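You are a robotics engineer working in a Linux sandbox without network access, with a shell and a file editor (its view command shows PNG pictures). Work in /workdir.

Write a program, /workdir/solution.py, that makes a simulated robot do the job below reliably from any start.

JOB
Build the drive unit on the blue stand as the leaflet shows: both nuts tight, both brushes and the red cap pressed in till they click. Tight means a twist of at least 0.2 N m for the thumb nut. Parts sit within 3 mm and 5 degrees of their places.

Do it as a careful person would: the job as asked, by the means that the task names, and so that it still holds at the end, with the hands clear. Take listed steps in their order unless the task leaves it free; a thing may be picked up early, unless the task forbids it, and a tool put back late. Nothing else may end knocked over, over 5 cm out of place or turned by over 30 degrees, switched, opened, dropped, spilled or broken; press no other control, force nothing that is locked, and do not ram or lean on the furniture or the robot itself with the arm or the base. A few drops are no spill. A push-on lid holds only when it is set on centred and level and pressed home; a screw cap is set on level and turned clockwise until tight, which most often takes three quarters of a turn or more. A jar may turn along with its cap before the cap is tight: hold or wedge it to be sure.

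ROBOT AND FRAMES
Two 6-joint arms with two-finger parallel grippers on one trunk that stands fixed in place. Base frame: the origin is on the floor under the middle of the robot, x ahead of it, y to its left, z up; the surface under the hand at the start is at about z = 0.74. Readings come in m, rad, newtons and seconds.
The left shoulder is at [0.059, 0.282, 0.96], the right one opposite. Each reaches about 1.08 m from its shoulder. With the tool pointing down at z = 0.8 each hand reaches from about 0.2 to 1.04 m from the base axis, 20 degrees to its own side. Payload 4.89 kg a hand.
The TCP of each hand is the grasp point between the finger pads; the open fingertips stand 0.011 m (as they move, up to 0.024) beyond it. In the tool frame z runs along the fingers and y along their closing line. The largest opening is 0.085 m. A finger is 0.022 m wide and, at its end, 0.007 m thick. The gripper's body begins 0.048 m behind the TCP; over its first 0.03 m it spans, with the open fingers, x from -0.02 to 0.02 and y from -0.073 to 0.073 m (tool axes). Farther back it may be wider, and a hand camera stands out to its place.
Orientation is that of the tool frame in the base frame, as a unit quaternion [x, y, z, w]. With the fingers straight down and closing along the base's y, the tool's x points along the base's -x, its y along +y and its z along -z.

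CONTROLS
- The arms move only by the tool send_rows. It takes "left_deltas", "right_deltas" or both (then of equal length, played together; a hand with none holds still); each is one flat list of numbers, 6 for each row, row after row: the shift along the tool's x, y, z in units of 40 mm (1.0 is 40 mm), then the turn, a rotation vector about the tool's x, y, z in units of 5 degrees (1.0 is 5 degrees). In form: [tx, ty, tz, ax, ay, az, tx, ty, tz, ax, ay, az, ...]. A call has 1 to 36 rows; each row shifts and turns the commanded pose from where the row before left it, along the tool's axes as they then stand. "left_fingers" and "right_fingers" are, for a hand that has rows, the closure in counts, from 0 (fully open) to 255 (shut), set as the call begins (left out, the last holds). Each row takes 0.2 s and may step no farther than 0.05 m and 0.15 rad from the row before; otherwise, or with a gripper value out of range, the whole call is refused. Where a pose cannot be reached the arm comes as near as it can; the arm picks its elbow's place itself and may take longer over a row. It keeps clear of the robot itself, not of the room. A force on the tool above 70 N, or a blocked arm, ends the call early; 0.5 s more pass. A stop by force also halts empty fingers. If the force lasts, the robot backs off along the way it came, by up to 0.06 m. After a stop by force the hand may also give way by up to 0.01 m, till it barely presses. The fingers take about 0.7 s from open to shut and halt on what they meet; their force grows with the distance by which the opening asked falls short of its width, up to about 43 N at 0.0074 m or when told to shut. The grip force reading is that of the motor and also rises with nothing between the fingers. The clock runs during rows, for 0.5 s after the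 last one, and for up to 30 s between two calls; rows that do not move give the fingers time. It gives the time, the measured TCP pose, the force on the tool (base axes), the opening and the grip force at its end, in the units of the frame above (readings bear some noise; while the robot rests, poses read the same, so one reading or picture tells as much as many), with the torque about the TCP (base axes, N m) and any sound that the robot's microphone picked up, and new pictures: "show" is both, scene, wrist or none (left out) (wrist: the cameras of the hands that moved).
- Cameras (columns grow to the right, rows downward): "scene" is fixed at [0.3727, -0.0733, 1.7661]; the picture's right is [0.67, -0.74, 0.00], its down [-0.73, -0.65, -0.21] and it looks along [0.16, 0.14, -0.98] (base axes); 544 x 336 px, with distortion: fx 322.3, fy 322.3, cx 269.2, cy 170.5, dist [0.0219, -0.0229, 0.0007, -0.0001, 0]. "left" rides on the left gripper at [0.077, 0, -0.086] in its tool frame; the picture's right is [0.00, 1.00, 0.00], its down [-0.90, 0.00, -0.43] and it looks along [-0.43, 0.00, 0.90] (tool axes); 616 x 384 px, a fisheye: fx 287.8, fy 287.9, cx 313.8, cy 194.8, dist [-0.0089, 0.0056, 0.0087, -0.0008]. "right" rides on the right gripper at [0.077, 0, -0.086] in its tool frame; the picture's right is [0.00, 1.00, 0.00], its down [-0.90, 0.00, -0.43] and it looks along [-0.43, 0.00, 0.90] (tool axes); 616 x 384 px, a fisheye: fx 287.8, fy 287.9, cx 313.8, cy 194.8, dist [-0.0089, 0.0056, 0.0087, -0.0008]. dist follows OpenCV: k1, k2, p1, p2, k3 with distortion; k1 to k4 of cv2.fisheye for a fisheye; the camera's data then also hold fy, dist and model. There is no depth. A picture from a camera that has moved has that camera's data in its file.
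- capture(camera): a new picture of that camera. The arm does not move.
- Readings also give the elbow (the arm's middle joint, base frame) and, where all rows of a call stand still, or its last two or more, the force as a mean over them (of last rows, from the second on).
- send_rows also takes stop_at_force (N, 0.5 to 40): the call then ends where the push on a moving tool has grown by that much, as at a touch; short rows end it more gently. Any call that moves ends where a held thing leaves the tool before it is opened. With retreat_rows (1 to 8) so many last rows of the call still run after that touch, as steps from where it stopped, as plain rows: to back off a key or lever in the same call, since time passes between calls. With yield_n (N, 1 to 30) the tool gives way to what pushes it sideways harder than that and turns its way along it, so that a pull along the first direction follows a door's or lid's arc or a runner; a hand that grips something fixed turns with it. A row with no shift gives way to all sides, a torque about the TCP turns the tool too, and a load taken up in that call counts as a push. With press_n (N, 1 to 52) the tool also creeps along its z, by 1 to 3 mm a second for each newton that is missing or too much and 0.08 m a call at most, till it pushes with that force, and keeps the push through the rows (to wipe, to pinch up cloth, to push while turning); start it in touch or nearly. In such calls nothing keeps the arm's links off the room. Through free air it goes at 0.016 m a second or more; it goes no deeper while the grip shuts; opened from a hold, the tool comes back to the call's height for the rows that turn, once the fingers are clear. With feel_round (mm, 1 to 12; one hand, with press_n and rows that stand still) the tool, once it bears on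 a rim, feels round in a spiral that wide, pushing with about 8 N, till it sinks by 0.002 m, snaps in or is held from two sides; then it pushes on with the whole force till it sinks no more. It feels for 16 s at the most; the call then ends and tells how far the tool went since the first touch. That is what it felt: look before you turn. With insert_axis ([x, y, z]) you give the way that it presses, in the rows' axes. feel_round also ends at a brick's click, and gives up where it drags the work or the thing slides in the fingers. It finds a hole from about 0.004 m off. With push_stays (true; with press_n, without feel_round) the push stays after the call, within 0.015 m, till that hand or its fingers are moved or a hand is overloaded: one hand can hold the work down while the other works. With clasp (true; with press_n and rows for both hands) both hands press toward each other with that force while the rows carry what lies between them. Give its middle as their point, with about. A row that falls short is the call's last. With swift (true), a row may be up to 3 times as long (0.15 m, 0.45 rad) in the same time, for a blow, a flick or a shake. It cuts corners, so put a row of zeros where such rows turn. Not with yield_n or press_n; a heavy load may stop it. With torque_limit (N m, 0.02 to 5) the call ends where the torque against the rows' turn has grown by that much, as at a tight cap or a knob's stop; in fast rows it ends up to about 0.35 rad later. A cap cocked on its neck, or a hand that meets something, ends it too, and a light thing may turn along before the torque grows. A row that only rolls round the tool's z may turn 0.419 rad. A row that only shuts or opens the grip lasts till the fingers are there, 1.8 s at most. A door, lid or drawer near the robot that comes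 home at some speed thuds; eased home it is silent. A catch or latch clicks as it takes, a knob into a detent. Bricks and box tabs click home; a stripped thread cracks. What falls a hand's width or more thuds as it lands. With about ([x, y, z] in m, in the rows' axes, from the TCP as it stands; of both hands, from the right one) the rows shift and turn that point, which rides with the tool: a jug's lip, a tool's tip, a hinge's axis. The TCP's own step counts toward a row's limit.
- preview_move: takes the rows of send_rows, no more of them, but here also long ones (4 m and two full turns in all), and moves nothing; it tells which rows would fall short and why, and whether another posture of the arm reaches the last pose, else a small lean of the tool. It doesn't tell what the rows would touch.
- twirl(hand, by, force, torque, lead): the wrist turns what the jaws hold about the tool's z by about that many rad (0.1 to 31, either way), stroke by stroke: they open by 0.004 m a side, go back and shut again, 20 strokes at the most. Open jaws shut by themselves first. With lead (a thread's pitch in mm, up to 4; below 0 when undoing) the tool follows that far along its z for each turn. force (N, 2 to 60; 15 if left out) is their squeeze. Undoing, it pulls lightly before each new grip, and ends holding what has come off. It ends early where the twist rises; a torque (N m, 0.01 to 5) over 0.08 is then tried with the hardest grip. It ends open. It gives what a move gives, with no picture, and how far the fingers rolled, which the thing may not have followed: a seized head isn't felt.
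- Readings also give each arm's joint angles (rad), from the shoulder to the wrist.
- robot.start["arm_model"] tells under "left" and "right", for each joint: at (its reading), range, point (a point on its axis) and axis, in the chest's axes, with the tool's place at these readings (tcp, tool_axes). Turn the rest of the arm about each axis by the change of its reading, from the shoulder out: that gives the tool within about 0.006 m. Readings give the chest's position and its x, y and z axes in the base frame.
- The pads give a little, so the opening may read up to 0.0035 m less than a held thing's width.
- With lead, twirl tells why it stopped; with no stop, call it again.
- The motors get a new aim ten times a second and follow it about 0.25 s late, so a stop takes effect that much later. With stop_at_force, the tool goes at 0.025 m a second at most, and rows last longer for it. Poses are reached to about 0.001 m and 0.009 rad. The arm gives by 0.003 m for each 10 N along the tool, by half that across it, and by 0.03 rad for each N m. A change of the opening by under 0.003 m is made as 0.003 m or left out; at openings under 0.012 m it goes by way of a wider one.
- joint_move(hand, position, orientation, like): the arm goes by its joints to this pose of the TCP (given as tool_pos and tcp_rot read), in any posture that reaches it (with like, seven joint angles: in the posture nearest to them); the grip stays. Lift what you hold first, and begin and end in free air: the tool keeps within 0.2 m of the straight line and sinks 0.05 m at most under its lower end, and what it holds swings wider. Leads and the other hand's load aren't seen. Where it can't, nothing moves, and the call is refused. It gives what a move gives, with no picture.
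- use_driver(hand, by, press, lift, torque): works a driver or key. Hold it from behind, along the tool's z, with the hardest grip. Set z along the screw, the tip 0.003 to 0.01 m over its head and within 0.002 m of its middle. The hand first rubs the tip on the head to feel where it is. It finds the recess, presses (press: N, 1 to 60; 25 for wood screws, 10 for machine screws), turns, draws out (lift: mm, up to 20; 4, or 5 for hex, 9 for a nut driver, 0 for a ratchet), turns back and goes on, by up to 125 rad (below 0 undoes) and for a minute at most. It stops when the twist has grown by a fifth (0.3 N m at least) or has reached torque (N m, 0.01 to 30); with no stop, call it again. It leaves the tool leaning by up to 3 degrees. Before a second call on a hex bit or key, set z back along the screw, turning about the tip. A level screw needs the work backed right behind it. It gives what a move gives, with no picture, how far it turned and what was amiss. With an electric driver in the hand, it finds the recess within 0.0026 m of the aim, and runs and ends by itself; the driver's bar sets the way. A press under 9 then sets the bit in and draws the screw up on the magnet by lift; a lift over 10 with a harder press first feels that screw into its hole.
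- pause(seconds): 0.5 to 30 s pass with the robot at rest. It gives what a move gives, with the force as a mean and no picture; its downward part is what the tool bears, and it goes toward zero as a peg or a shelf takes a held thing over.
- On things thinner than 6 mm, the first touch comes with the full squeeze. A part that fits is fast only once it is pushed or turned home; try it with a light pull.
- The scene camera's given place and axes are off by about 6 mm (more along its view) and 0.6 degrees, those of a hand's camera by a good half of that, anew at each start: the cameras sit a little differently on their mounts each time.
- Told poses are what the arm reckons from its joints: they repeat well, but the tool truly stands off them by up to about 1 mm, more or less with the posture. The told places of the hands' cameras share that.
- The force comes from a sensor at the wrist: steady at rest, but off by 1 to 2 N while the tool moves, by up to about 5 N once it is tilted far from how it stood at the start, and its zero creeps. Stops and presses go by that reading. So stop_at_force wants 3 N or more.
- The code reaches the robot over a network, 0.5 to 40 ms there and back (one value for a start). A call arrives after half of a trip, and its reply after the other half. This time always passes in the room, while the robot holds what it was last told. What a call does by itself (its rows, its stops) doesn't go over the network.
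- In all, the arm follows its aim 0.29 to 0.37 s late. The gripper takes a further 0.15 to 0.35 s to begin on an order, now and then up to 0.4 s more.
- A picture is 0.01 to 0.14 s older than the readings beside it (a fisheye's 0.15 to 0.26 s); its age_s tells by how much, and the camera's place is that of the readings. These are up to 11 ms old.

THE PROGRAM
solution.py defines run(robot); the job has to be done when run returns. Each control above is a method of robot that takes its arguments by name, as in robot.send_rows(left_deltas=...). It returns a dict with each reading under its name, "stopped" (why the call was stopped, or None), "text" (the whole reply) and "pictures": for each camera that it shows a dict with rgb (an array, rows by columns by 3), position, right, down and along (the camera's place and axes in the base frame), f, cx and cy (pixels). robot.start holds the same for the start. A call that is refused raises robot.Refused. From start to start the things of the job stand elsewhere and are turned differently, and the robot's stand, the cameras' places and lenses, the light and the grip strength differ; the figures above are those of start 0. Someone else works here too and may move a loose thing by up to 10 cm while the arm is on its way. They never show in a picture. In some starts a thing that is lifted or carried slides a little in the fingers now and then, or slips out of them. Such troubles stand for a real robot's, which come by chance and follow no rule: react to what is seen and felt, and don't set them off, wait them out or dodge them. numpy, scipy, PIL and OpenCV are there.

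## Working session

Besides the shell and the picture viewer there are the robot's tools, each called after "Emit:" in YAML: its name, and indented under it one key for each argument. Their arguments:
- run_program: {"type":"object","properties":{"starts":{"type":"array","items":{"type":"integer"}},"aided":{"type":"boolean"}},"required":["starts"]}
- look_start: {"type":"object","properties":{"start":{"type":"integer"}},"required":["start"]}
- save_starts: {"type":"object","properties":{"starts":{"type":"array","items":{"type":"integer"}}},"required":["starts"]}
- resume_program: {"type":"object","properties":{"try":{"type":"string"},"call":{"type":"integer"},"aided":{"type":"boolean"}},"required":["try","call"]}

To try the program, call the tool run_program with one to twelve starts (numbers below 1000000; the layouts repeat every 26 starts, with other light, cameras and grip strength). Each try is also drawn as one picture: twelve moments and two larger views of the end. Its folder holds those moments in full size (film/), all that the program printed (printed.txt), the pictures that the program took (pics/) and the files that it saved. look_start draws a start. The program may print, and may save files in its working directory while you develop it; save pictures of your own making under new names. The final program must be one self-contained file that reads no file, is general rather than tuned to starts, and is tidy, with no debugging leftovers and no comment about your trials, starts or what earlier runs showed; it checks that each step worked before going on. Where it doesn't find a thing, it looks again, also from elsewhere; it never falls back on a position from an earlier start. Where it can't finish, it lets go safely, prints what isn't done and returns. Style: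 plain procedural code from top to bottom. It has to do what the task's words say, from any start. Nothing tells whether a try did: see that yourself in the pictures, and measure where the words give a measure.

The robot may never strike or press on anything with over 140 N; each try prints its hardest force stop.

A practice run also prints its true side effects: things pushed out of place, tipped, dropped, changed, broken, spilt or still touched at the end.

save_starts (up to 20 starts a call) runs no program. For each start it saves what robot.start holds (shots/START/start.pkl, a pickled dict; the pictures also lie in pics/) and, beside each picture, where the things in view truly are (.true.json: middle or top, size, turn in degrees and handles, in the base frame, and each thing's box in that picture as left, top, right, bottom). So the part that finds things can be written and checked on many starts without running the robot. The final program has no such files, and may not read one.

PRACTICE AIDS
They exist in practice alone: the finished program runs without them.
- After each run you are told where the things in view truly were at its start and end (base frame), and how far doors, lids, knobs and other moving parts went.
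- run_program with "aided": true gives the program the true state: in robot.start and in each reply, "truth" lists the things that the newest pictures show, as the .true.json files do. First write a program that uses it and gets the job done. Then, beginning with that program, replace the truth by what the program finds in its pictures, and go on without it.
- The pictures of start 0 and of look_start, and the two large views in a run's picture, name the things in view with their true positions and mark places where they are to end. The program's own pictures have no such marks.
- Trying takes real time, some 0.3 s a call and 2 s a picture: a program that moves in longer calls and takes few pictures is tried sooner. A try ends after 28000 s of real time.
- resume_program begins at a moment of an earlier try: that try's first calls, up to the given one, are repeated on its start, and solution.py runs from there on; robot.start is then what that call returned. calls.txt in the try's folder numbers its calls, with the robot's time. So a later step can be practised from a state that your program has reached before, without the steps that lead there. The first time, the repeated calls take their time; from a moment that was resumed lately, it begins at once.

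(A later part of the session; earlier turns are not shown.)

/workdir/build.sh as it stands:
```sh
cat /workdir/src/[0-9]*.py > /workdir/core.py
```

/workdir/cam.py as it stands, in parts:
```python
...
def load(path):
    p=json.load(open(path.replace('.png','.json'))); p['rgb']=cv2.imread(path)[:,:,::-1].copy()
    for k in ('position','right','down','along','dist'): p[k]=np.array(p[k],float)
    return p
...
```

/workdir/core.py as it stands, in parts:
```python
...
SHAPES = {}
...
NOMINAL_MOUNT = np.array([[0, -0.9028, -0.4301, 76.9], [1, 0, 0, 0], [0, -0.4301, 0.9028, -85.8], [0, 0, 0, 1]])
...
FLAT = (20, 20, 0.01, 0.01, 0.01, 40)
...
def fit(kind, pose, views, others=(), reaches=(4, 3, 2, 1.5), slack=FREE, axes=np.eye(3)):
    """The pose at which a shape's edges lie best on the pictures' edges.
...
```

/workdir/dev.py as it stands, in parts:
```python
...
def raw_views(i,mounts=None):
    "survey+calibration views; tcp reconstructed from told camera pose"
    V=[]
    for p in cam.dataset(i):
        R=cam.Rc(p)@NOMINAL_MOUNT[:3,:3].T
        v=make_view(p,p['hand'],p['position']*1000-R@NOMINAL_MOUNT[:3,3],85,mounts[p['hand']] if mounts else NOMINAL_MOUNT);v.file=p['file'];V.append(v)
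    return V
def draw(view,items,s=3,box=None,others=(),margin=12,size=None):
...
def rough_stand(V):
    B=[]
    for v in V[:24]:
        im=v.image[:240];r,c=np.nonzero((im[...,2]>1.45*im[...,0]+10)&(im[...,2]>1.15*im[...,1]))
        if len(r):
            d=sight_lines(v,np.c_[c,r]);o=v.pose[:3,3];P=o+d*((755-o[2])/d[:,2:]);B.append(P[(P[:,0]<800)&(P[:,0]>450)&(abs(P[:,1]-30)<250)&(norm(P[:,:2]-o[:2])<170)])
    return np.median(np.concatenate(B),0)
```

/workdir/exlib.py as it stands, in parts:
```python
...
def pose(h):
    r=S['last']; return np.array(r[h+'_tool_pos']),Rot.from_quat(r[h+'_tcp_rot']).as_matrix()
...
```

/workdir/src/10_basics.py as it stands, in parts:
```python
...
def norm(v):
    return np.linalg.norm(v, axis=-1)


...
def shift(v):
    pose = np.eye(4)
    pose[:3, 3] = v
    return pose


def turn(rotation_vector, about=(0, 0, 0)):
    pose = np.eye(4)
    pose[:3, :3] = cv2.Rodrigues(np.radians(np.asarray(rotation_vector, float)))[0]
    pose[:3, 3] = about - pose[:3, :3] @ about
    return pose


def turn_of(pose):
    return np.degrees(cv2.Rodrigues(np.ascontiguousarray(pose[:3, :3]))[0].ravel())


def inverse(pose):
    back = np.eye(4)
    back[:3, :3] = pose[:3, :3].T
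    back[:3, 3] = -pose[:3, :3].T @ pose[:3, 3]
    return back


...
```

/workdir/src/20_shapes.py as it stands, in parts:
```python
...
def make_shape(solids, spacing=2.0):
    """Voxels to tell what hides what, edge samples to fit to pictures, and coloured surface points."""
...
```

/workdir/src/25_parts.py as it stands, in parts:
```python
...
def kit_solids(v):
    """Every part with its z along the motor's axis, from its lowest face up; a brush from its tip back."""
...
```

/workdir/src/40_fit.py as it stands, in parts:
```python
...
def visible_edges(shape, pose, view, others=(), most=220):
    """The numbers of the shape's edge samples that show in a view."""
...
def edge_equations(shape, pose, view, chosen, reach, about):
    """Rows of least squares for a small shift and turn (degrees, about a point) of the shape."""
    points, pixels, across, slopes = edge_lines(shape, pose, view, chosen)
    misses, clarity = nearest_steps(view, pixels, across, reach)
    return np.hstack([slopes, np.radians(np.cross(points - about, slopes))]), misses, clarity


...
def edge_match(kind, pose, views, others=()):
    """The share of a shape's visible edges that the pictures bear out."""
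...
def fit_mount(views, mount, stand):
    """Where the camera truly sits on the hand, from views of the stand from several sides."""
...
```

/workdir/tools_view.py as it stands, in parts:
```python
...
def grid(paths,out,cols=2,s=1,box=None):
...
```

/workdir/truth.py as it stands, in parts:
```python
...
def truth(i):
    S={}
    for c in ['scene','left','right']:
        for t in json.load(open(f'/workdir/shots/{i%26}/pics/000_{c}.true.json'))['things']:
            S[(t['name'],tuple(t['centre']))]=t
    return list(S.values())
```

```bash
cd /workdir && cat src/30_camera.py src/40_fit.py t1.py; cat exlib.py; cat cam.py; cat truth.py tools_view.py
```

```text
# ---------------------------------------------------------------- pictures

NOMINAL_MOUNT = np.array([[0, -0.9028, -0.4301, 76.9], [1, 0, 0, 0], [0, -0.4301, 0.9028, -85.8], [0, 0, 0, 1]])


def tip_reach(opening):
    """How far the fingertips stand beyond the TCP."""
    return np.sqrt(57.15 ** 2 - (opening / 2 - 6) ** 2) - 33


def hand_boxes(opening):
    """The hand as boxes in the tool frame: lowest corners and highest corners."""
    half, tip = opening / 2, tip_reach(opening)
    finger = [(-11, half, tip - 38, 11, half + 7, tip), (-8, half, tip - 38, 8, half + 13, tip - 6),
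              (-15, half, tip - 60, 15, half + 31, tip - 38), (-20, 0.5 * half, -62, 20, 50 + 0.56 * half, tip - 58)]
    mirrored = [(a, -e, c, d, -b, f) for a, b, c, d, e, f in finger]
    body = [(-20, -60 - 0.32 * half, -100, 20, 60 + 0.32 * half, -56), (-16, -30, -100, 16, 30, -48),
            (-38, -38, -200, 38, 38, -99), (-56, -17, -121, -20, 17, -82), (38, -15, -126, 100, 15, -82)]
    boxes = np.array(finger + mirrored + body, float)
    return boxes[:, :3], boxes[:, 3:]


def project(view, points):
    local = (points - view.pose[:3, 3]) @ view.pose[:3, :3]
    aside = np.maximum(np.hypot(local[..., 0], local[..., 1]), 1e-9)
    angle = np.arctan2(aside, local[..., 2])
    square = np.minimum(angle, 1.4) ** 2
    k = view.distortion
    radius = angle * (1 + square * (k[0] + square * (k[1] + square * (k[2] + square * k[3]))))
    return local[..., :2] * (radius / aside)[..., None] * view.focal + view.centre


def sight_lines(view, pixels):
    flat = (np.asarray(pixels, float) - view.centre) / view.focal
    radius = np.maximum(norm(flat), 1e-9)
    angle, k = radius, view.distortion
    for _ in range(4):
        square = angle ** 2
        angle = radius / (1 + square * (k[0] + square * (k[1] + square * (k[2] + square * k[3]))))
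    local = np.concatenate([flat * (np.sin(angle) / radius)[..., None], np.cos(angle)[..., None]], -1)
    return local @ view.pose[:3, :3].T


def free_pixels(view, opening):
    """The part of a picture that shows neither the lens's dark rim nor the hand itself."""
    free = np.zeros(view.image.shape[:2], np.uint8)
    cv2.circle(free, tuple(int(c) for c in view.centre), int(1.07 * view.focal[0]), 1, -1)
    free[:3], free[-3:], free[:, :3], free[:, -3:] = 0, 0, 0, 0
    lows, highs = hand_boxes(opening)
    for low, high in zip(lows[:-3], highs[:-3]):
        corners = np.array(list(itertools.product(*zip(low - 0.7, high + 0.7))))
        pixels = project(view, apply(view.tool, corners))
        cv2.fillConvexPoly(free, cv2.convexHull(np.round(pixels).astype(np.int32)), 0)
    return free


def make_view(picture, hand, place, opening, mount):
    """A hand camera's picture with its pose. The camera's axes are told more finely than the tool's."""
    tool = shift(place)
    told = np.column_stack([picture["right"], picture["down"], picture["along"]])
    tool[:3, :3] = Rotation.from_matrix(told @ NOMINAL_MOUNT[:3, :3].T).as_matrix()
    view = Record(hand=hand, tool=tool, pose=tool @ mount, opening=opening,
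                  focal=np.array([picture["f"], picture["fy"]]), centre=np.array([picture["cx"], picture["cy"]]),
                  distortion=np.array(picture["dist"], float), colours=None, ridges=None,
                  image=cv2.GaussianBlur(np.asarray(picture["rgb"], np.float32), (0, 0), 0.7))
    view.free = free_pixels(view, opening)
    return view


def look_up(layers, pixels, layer=None):
    columns = np.clip((pixels[..., 0] + 0.5).astype(np.int32), 0, layers.shape[-1] - 1)
    rows = np.clip((pixels[..., 1] + 0.5).astype(np.int32), 0, layers.shape[-2] - 1)
    return layers[rows, columns] if layer is None else layers[layer, rows, columns]


# ---------------------------------------------------------------- fitting a shape to pictures

def in_sight(view, points, others):
    seen = look_up(view.free, project(view, points)) > 0
    for thing in others:
        if seen.any():
            back = inverse(thing.pose)
            seen[seen] = ~hidden_by(SHAPES[thing.kind], apply(back, points[seen]), apply(back, view.pose[:3, 3]), 3.0)
    return seen


def visible_edges(shape, pose, view, others=(), most=220):
    """The numbers of the shape's edge samples that show in a view."""
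    eye = apply(inverse(pose), view.pose[:3, 3])
    first, second = (np.einsum("ij,ij->i", face, eye - shape.points) > 0 for face in shape.faces)
    chosen = np.flatnonzero(np.where(shape.sharp, True, first != second))
    chosen = chosen[thinned(len(chosen), 2 * most)]
    lifted = shape.points[chosen] + 0.7 * shape.outward[chosen]
    shown = ~hidden_by(shape, lifted, eye)
    chosen = chosen[shown][in_sight(view, apply(pose, lifted[shown]), others)]
    return chosen[thinned(len(chosen), most)]


def edge_lines(shape, pose, view, chosen):
    """For edge samples: their places, pixels, normals in the picture, and pixels across per millimetre moved."""
    points = apply(pose, shape.points[chosen])
    pixels = project(view, points + np.vstack([np.zeros(3), 0.1 * np.eye(3)])[:, None])
    slopes = (pixels[1:] - pixels[0]) / 0.1
    along = np.einsum("kij,ik->ij", slopes, shape.tangents[chosen] @ pose[:3, :3].T)
    across = unit(along[:, ::-1] * (1, -1))
    return points, pixels[0], across, np.einsum("kij,ij->ik", slopes, across)


def nearest_steps(view, pixels, across, reach):
    """How far along its normal the picture steps near each pixel, and how clear that step is (0 to 1)."""
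    step = 0.5 if reach < 3 else 1.0
    offsets = np.arange(-np.ceil(reach / step) - 2, np.ceil(reach / step) + 3) * step
    line = pixels[:, None] + across[:, None] * offsets[:, None]
    aside = (across[:, ::-1] * (1, -1))[:, None]
    profile = sum(cv2.remap(view.image, (line + side * aside).astype(np.float32), None, cv2.INTER_LINEAR,
                            borderMode=cv2.BORDER_REPLICATE) for side in (-1, 0, 1)) / 3
    change = (profile[:, 2:] - profile[:, :-2]) / (2 * step)
    grey = change.mean(-1)
    strength = np.sqrt(grey ** 2 + 2 * np.sum((change - grey[..., None]) ** 2, -1))
    before, here, after = strength[:, :-2], strength[:, 1:-1], strength[:, 2:]
    merit = np.where((here >= before) & (here > after), here / (here + 8), 0) * np.exp(-0.7 * (offsets[2:-2] / reach) ** 2)
    rows, best = np.arange(len(pixels)), merit.argmax(1)
    before, here, after = before[rows, best], here[rows, best], after[rows, best]
    fine = np.clip(0.5 * (after - before) / np.maximum(2 * here - before - after, 1e-6), -0.5, 0.5)
    return offsets[2:-2][best] + fine * step, np.where(merit[rows, best] > 0, np.clip((here - 1.5) / 4, 0, 1), 0)


def edge_equations(shape, pose, view, chosen, reach, about):
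    """Rows of least squares for a small shift and turn (degrees, about a point) of the shape."""
    points, pixels, across, slopes = edge_lines(shape, pose, view, chosen)
    misses, clarity = nearest_steps(view, pixels, across, reach)
    return np.hstack([slopes, np.radians(np.cross(points - about, slopes))]), misses, clarity


def robust_solve(rows, misses, weights, scale, prior, pull):
    answer = np.zeros(rows.shape[1])
    for spread in (2 * scale, scale, scale):
        trust = weights / (1 + ((misses - rows @ answer) / spread) ** 2) ** 2
        answer = np.linalg.solve((rows.T * trust) @ rows + prior, (rows.T * trust) @ misses + prior @ pull)
    return answer


FREE = (20, 20, 20, 40, 40, 40)
FLAT = (20, 20, 0.01, 0.01, 0.01, 40)
LEVEL = (20, 20, 20, 0.01, 0.01, 40)


def fit(kind, pose, views, others=(), reaches=(4, 3, 2, 1.5), slack=FREE, axes=np.eye(3)):
    """The pose at which a shape's edges lie best on the pictures' edges.

    slack tells how far it is likely to be off the given pose, along and about the given axes.
    """
    shape, start = SHAPES[kind], pose
    both = np.kron(np.eye(2), axes)
    prior = both @ np.diag(4 / np.square(slack, dtype=float)) @ both.T
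    for reach in reaches:
        chosen = [(view, visible_edges(shape, pose, view, others)) for view in views]
        for _ in range(2):
            middle = apply(pose, shape.middle)
            blocks = [edge_equations(shape, pose, view, edges, reach, middle) for view, edges in chosen if len(edges)]
            if not blocks:
                return pose
            rows, misses, clarity = (np.concatenate(column) for column in zip(*blocks))
            pull = np.r_[apply(start, shape.middle) - middle, turn_of(start @ inverse(pose))]
            change = robust_solve(rows, misses, clarity, 0.5 * reach, prior, pull)
            pose = shift(change[:3]) @ turn(change[3:], middle) @ pose
    return pose


def edge_match(kind, pose, views, others=()):
    """The share of a shape's visible edges that the pictures bear out."""
    shape, hits = SHAPES[kind], [np.zeros(6)]
    for view in views:
        chosen = visible_edges(shape, pose, view, others)
        if len(chosen):
            _, pixels, across, _ = edge_lines(shape, pose, view, chosen)
            misses, clarity = nearest_steps(view, pixels, across, 2)
            hits.append(clarity * np.exp(-0.5 * (misses / 0.9) ** 2))
    return float(np.concatenate(hits).mean())


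def fit_mount(views, mount, stand):
    """Where the camera truly sits on the hand, from views of the stand from several sides."""
    shape = SHAPES["stand"]
    prior = np.diag(4 / np.square(np.r_[20, 20, 0.01, 0.01, 0.01, 20, 3, 3, 3, 0.5, 0.5, 0.5]))
    for reach in (9, 7, 5, 4, 3, 2, 2, 1.5, 1.5):
        blocks = []
        for view in views:
            chosen = visible_edges(shape, stand, view, most=400)
            rows, misses, clarity = edge_equations(shape, stand, view, chosen, reach, stand[:3, 3])
            swing = rows[:, 3:] + np.radians(np.cross(stand[:3, 3] - view.pose[:3, 3], rows[:, :3]))
            axes = view.pose[:3, :3]
            blocks.append((np.hstack([rows, -rows[:, :3] @ axes, -swing @ axes]), misses, clarity))
        rows, misses, clarity = (np.concatenate(column) for column in zip(*blocks))
        back = inverse(mount) @ NOMINAL_MOUNT
        change = robust_solve(rows, misses, clarity, 0.5 * reach, prior, np.r_[np.zeros(6), back[:3, 3], turn_of(back)])
        stand = shift(change[:3]) @ turn(change[3:6], stand[:3, 3]) @ stand
        mount = mount @ shift(change[6:9]) @ turn(change[9:])
        for view in views:
            view.pose = view.tool @ mount
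    return mount, stand


from dev import *
t=time.time();build_shapes();print(time.time()-t,{k:(len(s.points),len(s.skin)) for k,s in SHAPES.items()})
V=raw_views(2);c=rough_stand(V)
W=V[24:31]
best=max((edge_match('stand',p,W[:1]),k,p) for k,p in enumerate(fit('stand',shift([c[0],c[1],740])@turn((90+a)*Z),W[:1],reaches=(14,10,7,4,2),slack=FLAT) for a in (-15,0,15)))
print(best[0])
t=time.time();m,s=fit_mount(W,NOMINAL_MOUNT,best[2]);print(time.time()-t,s[:3,3],m[:3,3],turn_of(inverse(NOMINAL_MOUNT)@m),edge_match('stand',s,W))
grid([draw(v,[('stand',s)],size=520) for v in W[:6]],'view/d.png',3)
import numpy as np, cv2, pickle, json
from scipy.spatial.transform import Rotation as Rot
DOWN=np.diag([-1.,1.,-1.])
def Rz(a): return Rot.from_rotvec([0,0,a]).as_matrix()
def Ry(a): return Rot.from_rotvec([0,a,0]).as_matrix()
def Rx(a): return Rot.from_rotvec([a,0,0]).as_matrix()
rad=np.radians
S={}
def init(robot):
    S['robot']=robot; S['last']=robot.start
def pose(h):
    r=S['last']; return np.array(r[h+'_tool_pos']),Rot.from_quat(r[h+'_tcp_rot']).as_matrix()
def rows_to(p0,R0,p1,R1,step=0.04,turn=0.13):
    rv=Rot.from_matrix(R0.T@R1).as_rotvec()
    n=max(1,int(np.ceil(max(np.linalg.norm(p1-p0)/step,np.linalg.norm(rv)/turn))))
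    rows=[];R=R0
    for i in range(n):
        rows.append(np.r_[R.T@(p1-p0)/n/0.04,np.degrees(rv/n)/5]); R=R@Rot.from_rotvec(rv/n).as_matrix()
    return rows
def send(h,rows,fingers=None,**k):
    a={h+'_deltas':[float(x) for r in rows for x in r]}
    if fingers is not None: a[h+'_fingers']=int(fingers)
    r=S['robot'].send_rows(**a,**k); S['last']=r; return r
def move(h,p,R,step=0.04,turn=0.13,fingers=None,**k):
    rows=rows_to(*pose(h),np.array(p,float),R,step,turn)
    for i in range(0,len(rows),36):
        r=send(h,rows[i:i+36],fingers,**k)
        if r['stopped']: print('stopped',r['stopped']); break
    return r
def call(name,**k):
    r=getattr(S['robot'],name)(**k)
    if 'left_tool_pos' in r: S['last']=r
    return r
def shot(c):
    r=S['robot'].capture(camera=c); return r['pictures'][c]
CAM=np.array([0.077,0,-0.086])
def look(h,campos,R,**k):
    move(h,np.array(campos)-R@CAM,R,**k); return shot(h)
AL=np.array([-0.43,0,0.903])
def aim(h,target,dist,yaw,tilt=0,roll=0,off=12,**k):
    R=Rz(rad(yaw))@Ry(rad(-tilt))@Rx(rad(roll))@DOWN
    d=R@Ry(rad(off))@AL
    return look(h,np.array(target)-d*dist,R,**k)
def move2(pl,Rl,pr,Rr):
    a=rows_to(*pose('left'),np.array(pl,float),Rl,0.045,0.14);b=rows_to(*pose('right'),np.array(pr,float),Rr,0.045,0.14)
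    n=max(len(a),len(b));a+=[np.zeros(6)]*(n-len(a));b+=[np.zeros(6)]*(n-len(b))
    S['last']=r=S['robot'].send_rows(left_deltas=[float(x) for r in a for x in r],right_deltas=[float(x) for r in b for x in r],show='wrist');return r['pictures']
def onz(p,uv,z):
    K=np.array([[p['f'],0,p['cx']],[0,p['fy'],p['cy']],[0,0,1.]])
    n=cv2.fisheye.undistortPoints(np.array(uv,float).reshape(-1,1,2),K,np.array(p['dist'],float)).reshape(-1,2)
    d=np.c_[n,np.ones(len(n))]@np.array([p['right'],p['down'],p['along']]);o=np.array(p['position'])
    return o+d*((z-o[2])/d[:,2:3])
def ext(w): return (np.sqrt(57.15**2-(w/2-6)**2)-33)
def cnt(w): return int(np.clip(round((85.2-w)/0.335),0,255))
def fing(h,c): return send(h,[np.zeros(6)],c)
def mm(*a): return np.array(a,float)/1000
import numpy as np, cv2
def K(p): return np.array([[p['f'],0,p['cx']],[0,p.get('fy',p['f']),p['cy']],[0,0,1.]])
def Rc(p): return np.array([p['right'],p['down'],p['along']],float).T
def rays(p,uv):
    uv=np.array(uv,float).reshape(-1,1,2)
    if p['model']=='fisheye': n=cv2.fisheye.undistortPoints(uv,K(p),np.array(p['dist'],float))
    else: n=cv2.undistortPoints(uv,K(p),np.array(p['dist'],float))
    d=np.c_[n.reshape(-1,2),np.ones(len(n))]@Rc(p).T
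    return d/np.linalg.norm(d,axis=1,keepdims=True)
def onz(p,uv,z):
    d=rays(p,uv);o=np.array(p['position'])
    return o+d*((z-o[2])/d[:,2:3])
def proj(p,X):
    Xc=(np.array(X,float).reshape(-1,3)-p['position'])@Rc(p)
    if p['model']=='fisheye': return cv2.fisheye.projectPoints(Xc.reshape(-1,1,3),np.zeros(3),np.zeros(3),K(p),np.array(p['dist'],float))[0].reshape(-1,2)
    return cv2.projectPoints(Xc,np.zeros(3),np.zeros(3),K(p),np.array(p['dist'],float))[0].reshape(-1,2)
import json,glob
def load(path):
    p=json.load(open(path.replace('.png','.json'))); p['rgb']=cv2.imread(path)[:,:,::-1].copy()
    for k in ('position','right','down','along','dist'): p[k]=np.array(p[k],float)
    return p
def warp(p,o,ex,ey,w,h):
    g=np.mgrid[0:h,0:w].reshape(2,-1).T
    X=np.array(o)+g[:,1:2]*np.array(ex)+g[:,0:1]*np.array(ey)
    uv=proj(p,X).reshape(h,w,2).astype(np.float32)
    return cv2.remap(p['rgb'],uv[...,0],uv[...,1],cv2.INTER_CUBIC)
def dataset(i):
    d=glob.glob(f'/workdir/runs/00[567]_start{i}')[0]
    f=[x for x in sorted(glob.glob(d+'/pics/*.png')) if '/000_' not in x]
    P=[load(x) for x in f]
    for p,x in zip(P,f): p['hand']='left' if 'left' in x else 'right'; p['file']=x
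    return P
def ortho(P,x0,x1,y0,y1,z=0.75,s=0.001):
    w,h=int((y1-y0)/s),int((x1-x0)/s)
    g=np.mgrid[0:h,0:w].reshape(2,-1).T
    X=np.c_[x1-g[:,0]*s,y1-g[:,1]*s,np.full(len(g),z)]
    best=np.full((h,w),9.);out=np.zeros((h,w,3),np.uint8)
    for p in P:
        d=np.linalg.norm(X[:,:2]-p['position'][:2]-[0.02,0],axis=1).reshape(h,w)
        if d.min()>0.12: continue
        uv=proj(p,X).reshape(h,w,2).astype(np.float32)
        ok=(uv[...,1]>1)&(uv[...,1]<240)&(d<best)
        out[ok]=cv2.remap(p['rgb'],uv[...,0],uv[...,1],cv2.INTER_CUBIC)[ok];best[ok]=d[ok]
    return out
def ruler(p,c,z,half=70,s=5):
    "top view (x up, y left) about c (mm) on plane z with 10mm ticks"
    n=int(2*half*s)
    o=warp(p,np.array([c[0]+half,c[1]+half,z])/1000,[0,-0.001/s,0],[-0.001/s,0,0],n,n)[:,:,::-1].copy()
    for k in range(-(half//10),half//10+1):
        for j in range(-(half//10),half//10+1):
            cv2.circle(o,(int(n/2+k*10*s),int(n/2+j*10*s)),2 if (k or j) else 4,(0,0,255) if k%5==0 or j%5==0 else (0,255,255),-1)
    return o
from scipy.spatial.transform import Rotation as Rot
def plane(p,o,ex,ey,box,s=4):
    "picture on the plane through o (m) spanned by ex (right), ey (down); box in mm (x0,x1,y0,y1); dots each 10mm"
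    x0,x1,y0,y1=box;ex=np.array(ex);ey=np.array(ey)
    im=warp(p,np.array(o)+(x0*ex+y0*ey)/1000,ex/s/1000,ey/s/1000,int((x1-x0)*s),int((y1-y0)*s))[:,:,::-1].copy()
    for x in range(-(-x0//10)*10,x1,10):
        for y in range(-(-y0//10)*10,y1,10):
            cv2.circle(im,(int((x-x0)*s),int((y-y0)*s)),4 if x==y==0 else 1+(s>3),(0,0,255) if x%50==0 or y%50==0 else (0,255,255),-1)
    return im
import json,collections
def truth(i):
    S={}
    for c in ['scene','left','right']:
        for t in json.load(open(f'/workdir/shots/{i%26}/pics/000_{c}.true.json'))['things']:
            S[(t['name'],tuple(t['centre']))]=t
    return list(S.values())
import cv2, numpy as np, sys
def up(path,out,s=3,box=None):
    im=cv2.imread(path)
    if box: im=im[box[1]:box[3],box[0]:box[2]]
    cv2.imwrite(out,cv2.resize(im,None,fx=s,fy=s,interpolation=cv2.INTER_CUBIC))
def grid(paths,out,cols=2,s=1,box=None):
    ims=[cv2.imread(p) if isinstance(p,str) else p for p in paths]
    if box: ims=[im[box[1]:box[3],box[0]:box[2]] for im in ims]
    ims=[cv2.resize(i,None,fx=s,fy=s,interpolation=cv2.INTER_CUBIC) for i in ims]
    h=max(i.shape[0] for i in ims);w=max(i.shape[1] for i in ims)
    rows=(len(ims)+cols-1)//cols
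    G=np.zeros((rows*h,cols*w,3),np.uint8)
    for k,i in enumerate(ims):
        G[k//cols*h:k//cols*h+i.shape[0],k%cols*w:k%cols*w+i.shape[1]]=i
        if isinstance(paths[k],str): cv2.putText(G,paths[k][-32:],(k%cols*w+3,k//cols*h+12),0,0.4,(0,255,255),1)
    cv2.imwrite(out,G)
```

```bash
cd /workdir && ls -t view | head -50; python3 -c "
from truth import truth
for t in truth(0): print(t)
"; python3 -c "
import pickle
s=pickle.load(open('/workdir/shots/0/start.pkl','rb'));print(s.keys());print(s['arm_model'])"
```

```text
d.png
e.png
l8.png
l7.png
l6.png
l5.png
l4.png
l3.png
l2.png
l1.png
l0.png
c.png
b.png
a.png
{'name': 'end shield', 'centre': [0.674, 0.248, 0.803], 'size': [0.056, 0.098, 0.126], 'yaw': 65.0, 'tilt': 0, 'foot_top_z': [0.74, 0.866], 'box': [543, 146, 622, 230]}
{'name': 'field stack', 'centre': [0.723, 0.439, 0.763], 'size': [0.056, 0.094, 0.046], 'yaw': 60.0, 'tilt': 0, 'foot_top_z': [0.74, 0.786], 'box': [593, 179, 626, 223]}
{'name': 'motor armature', 'centre': [0.55, 0.184, 0.76], 'size': [0.04, 0.04, 0.204], 'yaw': -68.0, 'tilt': 90, 'foot_top_z': [0.735, 0.785], 'box': [533, 31, 580, 163]}
{'name': 'brush bracket', 'centre': [0.693, -0.021, 0.762], 'size': [0.058, 0.098, 0.032], 'yaw': 92.0, 'tilt': 14, 'foot_top_z': [0.735, 0.79], 'box': [419, 153, 461, 218]}
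{'name': 'ball bearing', 'centre': [0.536, -0.027, 0.759], 'size': [0.03, 0.03, 0.009], 'yaw': -85.0, 'tilt': 0, 'foot_top_z': [0.755, 0.764], 'box': [437, 57, 464, 84]}
{'name': 'short sleeve', 'centre': [0.539, 0.509, 0.753], 'size': [0.013, 0.013, 0.027], 'yaw': -179.0, 'tilt': 0, 'foot_top_z': [0.74, 0.767], 'box': [637, 117, 640, 123]}
{'name': 'long sleeve', 'centre': [0.495, 0.41, 0.766], 'size': [0.013, 0.013, 0.035], 'yaw': -9.0, 'tilt': 0, 'foot_top_z': [0.749, 0.784], 'box': [624, 87, 637, 101]}
{'name': 'thick washer', 'centre': [0.422, 0.391, 0.758], 'size': [0.018, 0.018, 0.002], 'yaw': -80.0, 'tilt': 6, 'foot_top_z': [0.756, 0.761]}
{'name': 'ball bearing', 'centre': [0.541, -0.08, 0.759], 'size': [0.03, 0.03, 0.009], 'yaw': -85.0, 'tilt': 0, 'foot_top_z': [0.755, 0.764], 'box': [398, 56, 425, 83]}
{'name': 'short sleeve', 'centre': [0.744, 0.297, 0.753], 'size': [0.013, 0.013, 0.027], 'yaw': 141.0, 'tilt': 0, 'foot_top_z': [0.74, 0.767], 'box': [562, 204, 575, 217]}
{'name': 'long sleeve', 'centre': [0.624, 0.322, 0.757], 'size': [0.013, 0.013, 0.035], 'yaw': 12.0, 'tilt': 0, 'foot_top_z': [0.74, 0.775], 'box': [586, 146, 603, 159]}
{'name': 'thick washer', 'centre': [0.432, 0.338, 0.758], 'size': [0.018, 0.018, 0.002], 'yaw': -79.0, 'tilt': 6, 'foot_top_z': [0.756, 0.761], 'box': [611, 45, 622, 61]}
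{'name': 'shaft collar', 'centre': [0.377, -0.01, 0.747], 'size': [0.018, 0.018, 0.015], 'yaw': -4.0, 'tilt': 0, 'foot_top_z': [0.74, 0.755], 'box': [447, -51, 472, -29]}
{'name': 'cooling fan', 'centre': [0.383, -0.163, 0.746], 'size': [0.056, 0.056, 0.012], 'yaw': -138.0, 'tilt': 0, 'foot_top_z': [0.74, 0.752], 'box': [320, -74, 370, -30]}
{'name': 'belt pulley', 'centre': [0.443, 0.091, 0.749], 'size': [0.04, 0.04, 0.018], 'yaw': 32.0, 'tilt': 0, 'foot_top_z': [0.74, 0.758], 'box': [500, -1, 539, 42]}
{'name': 'thumb nut', 'centre': [0.658, 0.08, 0.747], 'size': [0.025, 0.025, 0.015], 'yaw': -18.0, 'tilt': 0, 'foot_top_z': [0.74, 0.755], 'box': [490, 153, 506, 171]}
dict_keys(['stopped', 'text', 'clock', 'left_tool_pos', 'left_tcp_rot', 'left_ft_force', 'left_ft_torque', 'left_opening', 'left_grasp_force', 'left_joint angles', 'left_elbow', 'right_tool_pos', 'right_tcp_rot', 'right_ft_force', 'right_ft_torque', 'right_opening', 'right_grasp_force', 'right_joint angles', 'right_elbow', 'chest position', 'chest axes', 'pictures', 'arm_model'])
{'left': {'at': [0.00785, 0.19548, 0.0, 1.62351, 1.8202, 1.57115, 0.00768], 'range': [[-2.96706, 2.96706], [-1.65806, 1.95477], [0.0, 0.0], [0.03491, 2.86234], [-1.15192, 4.76475], [-2.96706, 2.96706], [-3.05433, 3.05433]], 'point': [[0.06, 0.42, 0.0], [0.0589, 0.282, 0.0], [0.0589, 0.282, 0.0], [0.1425, 0.4123, 0.4169], [0.5225, 0.4094, 0.3206], [0.5215, 0.2824, 0.3206], [0.6216, 0.2816, 0.2207]], 'axis': [[0.0, 0.0, -1.0], [0.0079, 1.0, 0.0], [0.0, 0.0, 0.0], [0.0079, 1.0, 0.0], [-0.0079, -1.0, 0.0], [1.0, -0.0079, 0.0012], [-0.0012, -0.0003, 1.0]], 'slides': [False, False, False, False, False, False, False], 'tcp': [0.6218, 0.2816, 0.0787], 'tool_axes': [[-1.0, 0.0002, -0.0012], [0.0002, 1.0, 0.0003], [0.0012, 0.0003, -1.0]]},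 'right': {'at': [0.14399, 0.27524, 0.0, 1.57568, 1.84848, 1.56364, 0.14521], 'range': [[-2.96706, 2.96706], [-1.65806, 1.95477], [0.0, 0.0], [0.03491, 2.86234], [-1.15192, 4.76475], [-2.96706, 2.96706], [-3.05433, 3.05433]], 'point': [[0.06, -0.42, 0.0], [0.0402, -0.2834, 0.0], [0.0402, -0.2834, 0.0], [0.1733, -0.3965, 0.409], [0.5461, -0.3424, 0.3006], [0.5279, -0.2167, 0.3006], [0.6265, -0.2017, 0.2003]], 'axis': [[0.0, 0.0, 1.0], [-0.1435, 0.9896, 0.0], [0.0, 0.0, 0.0], [-0.1435, 0.9896, 0.0], [0.1435, -0.9896, 0.0], [-0.9896, -0.1435, 0.0025], [-0.0034, 0.0066, -1.0]], 'slides': [False, False, False, False, False, False, False], 'tcp': [0.626, -0.2008, 0.0583], 'tool_axes': [[-1.0, 0.0012, 0.0035], [0.0013, 1.0, 0.0066], [-0.0034, 0.0066, -1.0]]}}
```

View /workdir/start0/pics/000_left.png

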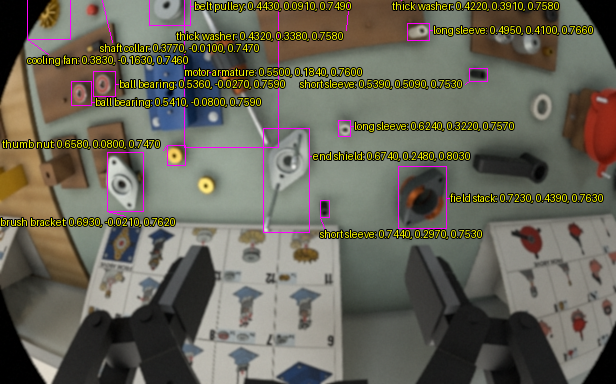

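```bash
cd /workdir && cat runs/005_start2/pics/030_right.json 2>/dev/null || ls runs/005_start2/pics | head -80; head -30 runs/005_start2/calls.txt; cat body.py | head -60; python3 -c "
import pickle
l=pickle.load(open('/workdir/runs/005_start2/log.pkl','rb'));print(type(l),len(l));print(l[0] if isinstance(l,list) else l.keys())"
```

```text
000_left.json
000_left.png
000_right.json
000_right.png
000_scene.json
000_scene.png
001_left.json
001_left.png
001_right.json
001_right.png
002_left.json
002_left.png
002_right.json
002_right.png
003_left.json
003_left.png
003_right.json
003_right.png
005_left.json
005_left.png
005_right.json
005_right.png
006_left.json
006_left.png
006_right.json
006_right.png
007_left.json
007_left.png
007_right.json
007_right.png
009_left.json
009_left.png
009_right.json
009_right.png
010_left.json
010_left.png
010_right.json
010_right.png
011_left.json
011_left.png
011_right.json
011_right.png
013_left.json
013_left.png
013_right.json
013_right.png
014_left.json
014_left.png
014_right.json
014_right.png
015_left.json
015_left.png
015_right.json
015_right.png
019_right.json
019_right.png
022_right.json
022_right.png
024_right.json
024_right.png
026_right.json
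026_right.png
029_right.json
029_right.png
031_right.json
031_right.png
034_right.json
034_right.png
038_left.json
038_left.png
040_left.json
040_left.png
042_left.json
042_left.png
045_left.json
045_left.png
047_left.json
047_left.png
050_left.json
050_left.png
1 2.2 s send_rows
2 4.3 s send_rows
3 5.8 s send_rows
4 7.8 s send_rows
5 10.1 s send_rows
6 11.4 s send_rows
7 13.5 s send_rows
8 15.6 s send_rows
9 17.9 s send_rows
10 20.0 s send_rows
11 21.4 s send_rows
12 22.6 s send_rows
13 24.2 s send_rows
14 27.0 s send_rows
15 27.1 s capture
16 29.5 s send_rows
17 29.6 s capture
18 31.6 s send_rows
19 31.6 s capture
20 34.4 s send_rows
21 34.4 s capture
22 35.9 s send_rows
23 35.9 s capture
24 38.7 s send_rows
25 38.7 s capture
26 41.8 s send_rows
27 41.8 s capture
28 45.0 s send_rows
29 48.0 s send_rows
30 48.0 s capture
def run(robot):
    init(robot)
    h='right';H=mm(520,-20,1010);N=[]
    def view(tag,dz=0,d=0.125):
        p=aim('left',H+[0,0,dz],d,90,-90,0,off=20);keep(tag,p)
    def back():
        move('left',mm(520,220,990),pose('left')[1])
    def keep(tag,p):
        R=S['last'];N.append((tag,p,{k:v for k,v in R.items() if k.startswith(('left','right'))}))
    move('right',H,DOWN)
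    move('left',mm(520,350,1000),Rz(rad(90))@DOWN)
    for name,c,yaw,w,tip in (('bracket',(747,-47),72,56,762),('fan',(572,3),0,56,743),('pulley',(579,75),0,40,753),('nut',(582,138),0,25,749),('bearing',(613,-78),0,30,758),('brush',(553,-90),0,13,751),('armature',(669,101),83,24,757)):
        R=Rz(rad((yaw)%180-90))@DOWN
        move(h,mm(*c,900),R,fingers=cnt(w+14))
        move(h,mm(*c,815),R)
        for t in robot.capture(camera=h)['truth']:
            if name in t['name'][-8:] and np.linalg.norm(np.array(t['centre'][:2])*1000-c)<(100 if name=='bracket' else 30):
                c=np.array(t['centre'][:2])*1000;print(t)
                if name=='bracket': R=Rz(rad(t['yaw']%180-90))@DOWN
        move(h,mm(*c,815),R)
        move(h,mm(*c,tip+ext(w)),R,step=0.02)
        r=fing(h,255);print(name,r['right_opening'],r['right_grasp_force'],r['right_ft_force'])
        move(h,mm(*c,1010),R)
        move(h,H,Rz(rad(-90 if name not in ('brush','armature') else 0))@DOWN);print(call('pause',seconds=1)['right_ft_force'])
        view(name+' a',-0.025);keep(name+' own',shot('right'))
        if name=='bracket':
            move(h,H,Rz(rad(-45))@DOWN);keep(name+' b',shot('left'))
            move(h,H,DOWN);keep(name+' c',shot('left'))
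        if name not in ('brush','armature'):
            move(h,H,Rx(rad(50))@Rz(rad(-90))@DOWN);keep(name+' d',shot('left'))
        if name=='armature': break
        back()
        move(h,mm(*c,1010),R)
        move(h,mm(*c,tip+ext(w)+1),R,step=0.02);fing(h,cnt(w+14));move(h,mm(*c,900),R)
    pickle.dump(N,open('N.pkl','wb'))
<class 'list'> 14
('right', [0.635, 0.0484, 0.9283], [0.001, 1.0, 0.0, 0.0], [0.503, 0.654, 0.0, 1.246, 1.899, 1.571, 0.503])
```

```bash
cd /workdir && cat runs/005_start2/pics/031_right.json; cat > dims.py <<'EOF'
from dev import *
import json
PAR=json.load(open('/workdir/par.json')) if os.path.exists('/workdir/par.json') else {}
def solids(kind,P):
    return kit_solids(lambda k,d:P.get(k,d))[kind]
DEF={}
kit_solids(lambda k,d:DEF.setdefault(k,d))
def shape_jac(kind,keys):
    sp=4.0 if kind=='stand' else 2.0
    b=SHAPES[kind]=make_shape(solids(kind,PAR),sp)
    feat=lambda s:np.c_[s.points,6*s.faces[0],6*s.faces[1]]
    D=[]
    for k in keys:
        s=make_shape(solids(kind,{**PAR,k:PAR.get(k,DEF[k])+0.05}),sp)
        _,j=cKDTree(feat(s)).query(feat(b));d=s.points[j]-b.points
        d-=b.tangents*np.sum(d*b.tangents,1,keepdims=True);d[norm(d)>0.11]=0;D.append(d/0.05)
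    return b,np.array(D)
def save(): json.dump({k:round(float(v),2) for k,v in PAR.items()},open('/workdir/par.json','w'))
def all_shapes():
    for k in kit_solids(lambda k,d:d): SHAPES[k]=make_shape(solids(k,PAR),4.0 if k=='stand' else 2.0)
EOF
cat > t2.py <<'EOF'
from dims import *
PAR.update(sh=40,dh=46.5,bh=7.5,bd=12,hd=13)
keys=['sw','sl','sp','bw','bl','sh','bd','bh','bx','by','dd','dh','dy','hd']
shape_jac('stand',[])
I=[]
for i in (0,1,2,4,5,6,7,11,15,20):
    V=raw_views(i);c=rough_stand(V)
    for W in (V[24:31],V[31:38]):
        best=max((edge_match('stand',p,W[:1]),k,p) for k,p in enumerate(fit('stand',shift([c[0],c[1],740])@turn((90+a)*Z),W[:1],reaches=(14,10,7,4,2),slack=FLAT) for a in (-15,0,15)))
        m,s=fit_mount(W,NOMINAL_MOUNT,best[2]);I.append([i,W,m,s])
for it in range(5):
    sh,D=shape_jac('stand',keys);H=np.eye(len(keys))*1;g=np.zeros(len(keys))
    for ins in I:
        i,W,m,s=ins;m,s=fit_mount(W,m,s);ins[2:]=m,s
        if edge_match('stand',s,W)<0.55: continue
        A=[];M=[];C=[]
        for view in W:
            ch=visible_edges(sh,s,view,most=400)
            rows,mi,cl=edge_equations(sh,s,view,ch,2,s[:3,3])
            swing=rows[:,3:]+np.radians(np.cross(s[:3,3]-view.pose[:3,3],rows[:,:3]));ax=view.pose[:3,:3]
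            A.append(np.c_[np.einsum('kij,ij->ik',D[:,ch]@s[:3,:3].T,rows[:,:3]),rows[:,[0,1,5]],-rows[:,:3]@ax,-swing@ax]);M.append(mi);C.append(cl/(1+(mi/1.0)**2)**2)
        A,M,C=map(np.concatenate,(A,M,C));N=(A.T*C)@A;r=(A.T*C)@M;n=len(keys)
        K=N[:n,n:]@np.linalg.inv(N[n:,n:]);H+=N[:n,:n]-K@N[n:,:n];g+=r[:n]-K@r[n:]
    d=np.linalg.solve(H,g)
    for k,x in zip(keys,d): PAR[k]=PAR.get(k,DEF[k])+1.5*x
    print({k:round(PAR[k],2) for k in keys})
save()
np.set_printoptions(precision=2,suppress=True,linewidth=200)
for i,W,m,s in I: print(i,W[0].hand,s[:2,3],m[:3,3],turn_of(inverse(NOMINAL_MOUNT)@m),round(edge_match('stand',s,W),2))
for i,W,m,s in I[:6]:
    print(i,[ (fit('stand',s,[v],slack=(20,20,.01,.01,.01,.01))[:2,3]-s[:2,3]) for v in W])
i,W,m,s=I[4]
grid([draw(v,[('stand',s)],size=520) for v in W[:6]],'view/d.png',3)
EOF
time python3 t2.py
```

```text
{"position": [0.4324, 0.0486, 0.9954], "right": [0.0012, 1.0, -0.0005], "down": [0.6423, -0.0004, 0.7665], "along": [0.7665, -0.0013, -0.6423], "f": 287.8, "cx": 313.8, "cy": 194.8, "fy": 287.9, "dist": [-0.0089, 0.0056, 0.0087, -0.0008], "model": "fisheye", "age_s": 0.181}{'sw': np.float64(116.26), 'sl': np.float64(110.24), 'sp': np.float64(5.42), 'bw': np.float64(43.91), 'bl': np.float64(100.18), 'sh': np.float64(39.53), 'bd': np.float64(13.2), 'bh': np.float64(6.63), 'bx': np.float64(46.22), 'by': np.float64(42.21), 'dd': np.float64(4.27), 'dh': np.float64(46.03), 'dy': np.float64(24.47), 'hd': np.float64(12.53)}
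{'sw': np.float64(116.23), 'sl': np.float64(110.2), 'sp': np.float64(5.48), 'bw': np.float64(43.89), 'bl': np.float64(100.15), 'sh': np.float64(39.4), 'bd': np.float64(13.28), 'bh': np.float64(6.25), 'bx': np.float64(46.23), 'by': np.float64(42.24), 'dd': np.float64(4.09), 'dh': np.float64(45.96), 'dy': np.float64(24.56), 'hd': np.float64(12.01)}
{'sw': np.float64(116.2), 'sl': np.float64(110.17), 'sp': np.float64(5.48), 'bw': np.float64(43.88), 'bl': np.float64(100.13), 'sh': np.float64(39.33), 'bd': np.float64(13.29), 'bh': np.float64(6.21), 'bx': np.float64(46.22), 'by': np.float64(42.23), 'dd': np.float64(4.03), 'dh': np.float64(45.96), 'dy': np.float64(24.58), 'hd': np.float64(11.43)}
{'sw': np.float64(116.19), 'sl': np.float64(110.17), 'sp': np.float64(5.49), 'bw': np.float64(43.88), 'bl': np.float64(100.13), 'sh': np.float64(39.3), 'bd': np.float64(13.28), 'bh': np.float64(6.22), 'bx': np.float64(46.22), 'by': np.float64(42.23), 'dd': np.float64(3.99), 'dh': np.float64(45.97), 'dy': np.float64(24.59), 'hd': np.float64(11.01)}
{'sw': np.float64(116.16), 'sl': np.float64(110.15), 'sp': np.float64(5.5), 'bw': np.float64(43.87), 'bl': np.float64(100.12), 'sh': np.float64(39.28), 'bd': np.float64(13.28), 'bh': np.float64(6.23), 'bx': np.float64(46.21), 'by': np.float64(42.22), 'dd': np.float64(3.98), 'dh': np.float64(45.98), 'dy': np.float64(24.58), 'hd': np.float64(10.75)}
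0 right [564.66 101.88] [ 80.49   0.84 -87.98] [0.19 0.07 0.36] 0.85
0 left [565.58 100.71] [ 78.72   2.46 -84.45] [-0.56 -0.09  0.18] 0.75
1 right [616.53  50.4 ] [ 75.99   1.33 -86.81] [-0.26 -0.26 -0.16] 0.88
1 left [616.1   49.81] [ 77.51   3.32 -91.06] [-0.21  0.12  0.07] 0.85
2 right [613.72  51.1 ] [ 79.9    1.08 -89.77] [ 0.13 -0.15  0.15] 0.88
2 left [614.48  50.96] [ 76.65   1.55 -86.86] [-0.07 -0.11  0.22] 0.78
4 right [613.4   51.49] [ 78.73   2.6  -85.61] [-0.11  0.2  -0.05] 0.85
4 left [614.2   51.12] [ 75.83  -0.34 -89.69] [-0.05 -0.15  0.17] 0.76
5 right [565.97  -0.2 ] [ 74.14  -3.68 -82.22] [0.14 0.25 0.03] 0.86
5 left [565.7   -0.72] [ 74.59   4.84 -89.18] [-0.12 -0.05  0.07] 0.83
6 right [665.43 101.14] [ 80.6   -0.3  -90.62] [-0.42  0.41 -0.12] 0.87
6 left [665.3  100.35] [ 74.79   1.87 -84.73] [ 0.05 -0.17 -0.03] 0.85
7 right [666.38 151.43] [ 74.85   0.8  -84.11] [-0.38  0.28 -0.07] 0.84
7 left [666.23 151.41] [ 73.42   0.73 -82.16] [-0.34  0.12  0.14] 0.82
11 right [563.4  151.14] [ 74.14  -2.12 -86.06] [ 0.19  0.39 -0.16] 0.84
11 left [564.23 150.47] [ 73.21  -1.53 -88.03] [-0.27  0.46 -0.21] 0.78
15 right [563.79  99.  ] [ 77.07   3.37 -89.57] [ 0.24  0.02 -0.14] 0.84
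15 left [564.04 100.13] [ 83.14   0.45 -89.87] [-0.55  0.03 -0.1 ] 0.77
20 right [615.71  -1.13] [ 81.28  -2.72 -89.65] [ 0.28  0.11 -0.2 ] 0.83
20 left [615.59  -0.77] [ 77.58   0.28 -85.34] [-0.21  0.08 -0.34] 0.87
0 [array([ 0.1 , -0.19]), array([0.87, 0.24]), array([-0.78,  0.01]), array([-0.2 , -0.04]), array([0.31, 0.41]), array([-0.17, -0.06]), array([0.04, 0.1 ])]
0 [array([ 1.06, -1.92]), array([-0.34, -0.65]), array([0.2 , 0.18]), array([ 0.22, -0.18]), array([-0.61,  0.56]), array([-0.14,  0.34]), array([0.02, 0.02])]
1 [array([-0.07, -0.01]), array([ 0.46, -0.23]), array([-0.4 , -0.01]), array([-0.09,  0.08]), array([ 0.06, -0.17]), array([0.15, 0.17]), array([0.02, 0.05])]
1 [array([0.43, 0.16]), array([-0.01,  0.34]), array([0.1 , 0.12]), array([-0.27, -0.15]), array([-1.11,  0.98]), array([-0.03, -0.06]), array([-0.01, -0.24])]
2 [array([ 0.21, -0.21]), array([0.37, 0.25]), array([-0.14,  0.23]), array([-0.16,  0.11]), array([ 0.02, -0.31]), array([-0.43, -0.23]), array([-0.12,  0.09])]
2 [array([ 0.71, -2.05]), array([-0.06, -0.14]), array([0.07, 1.48]), array([0.03, 0.09]), array([-0.26, -0.35]), array([-0.07,  0.16]), array([ 0.11, -0.11])]
real	0m36.596s
user	0m35.657s
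sys	0m0.656s
```

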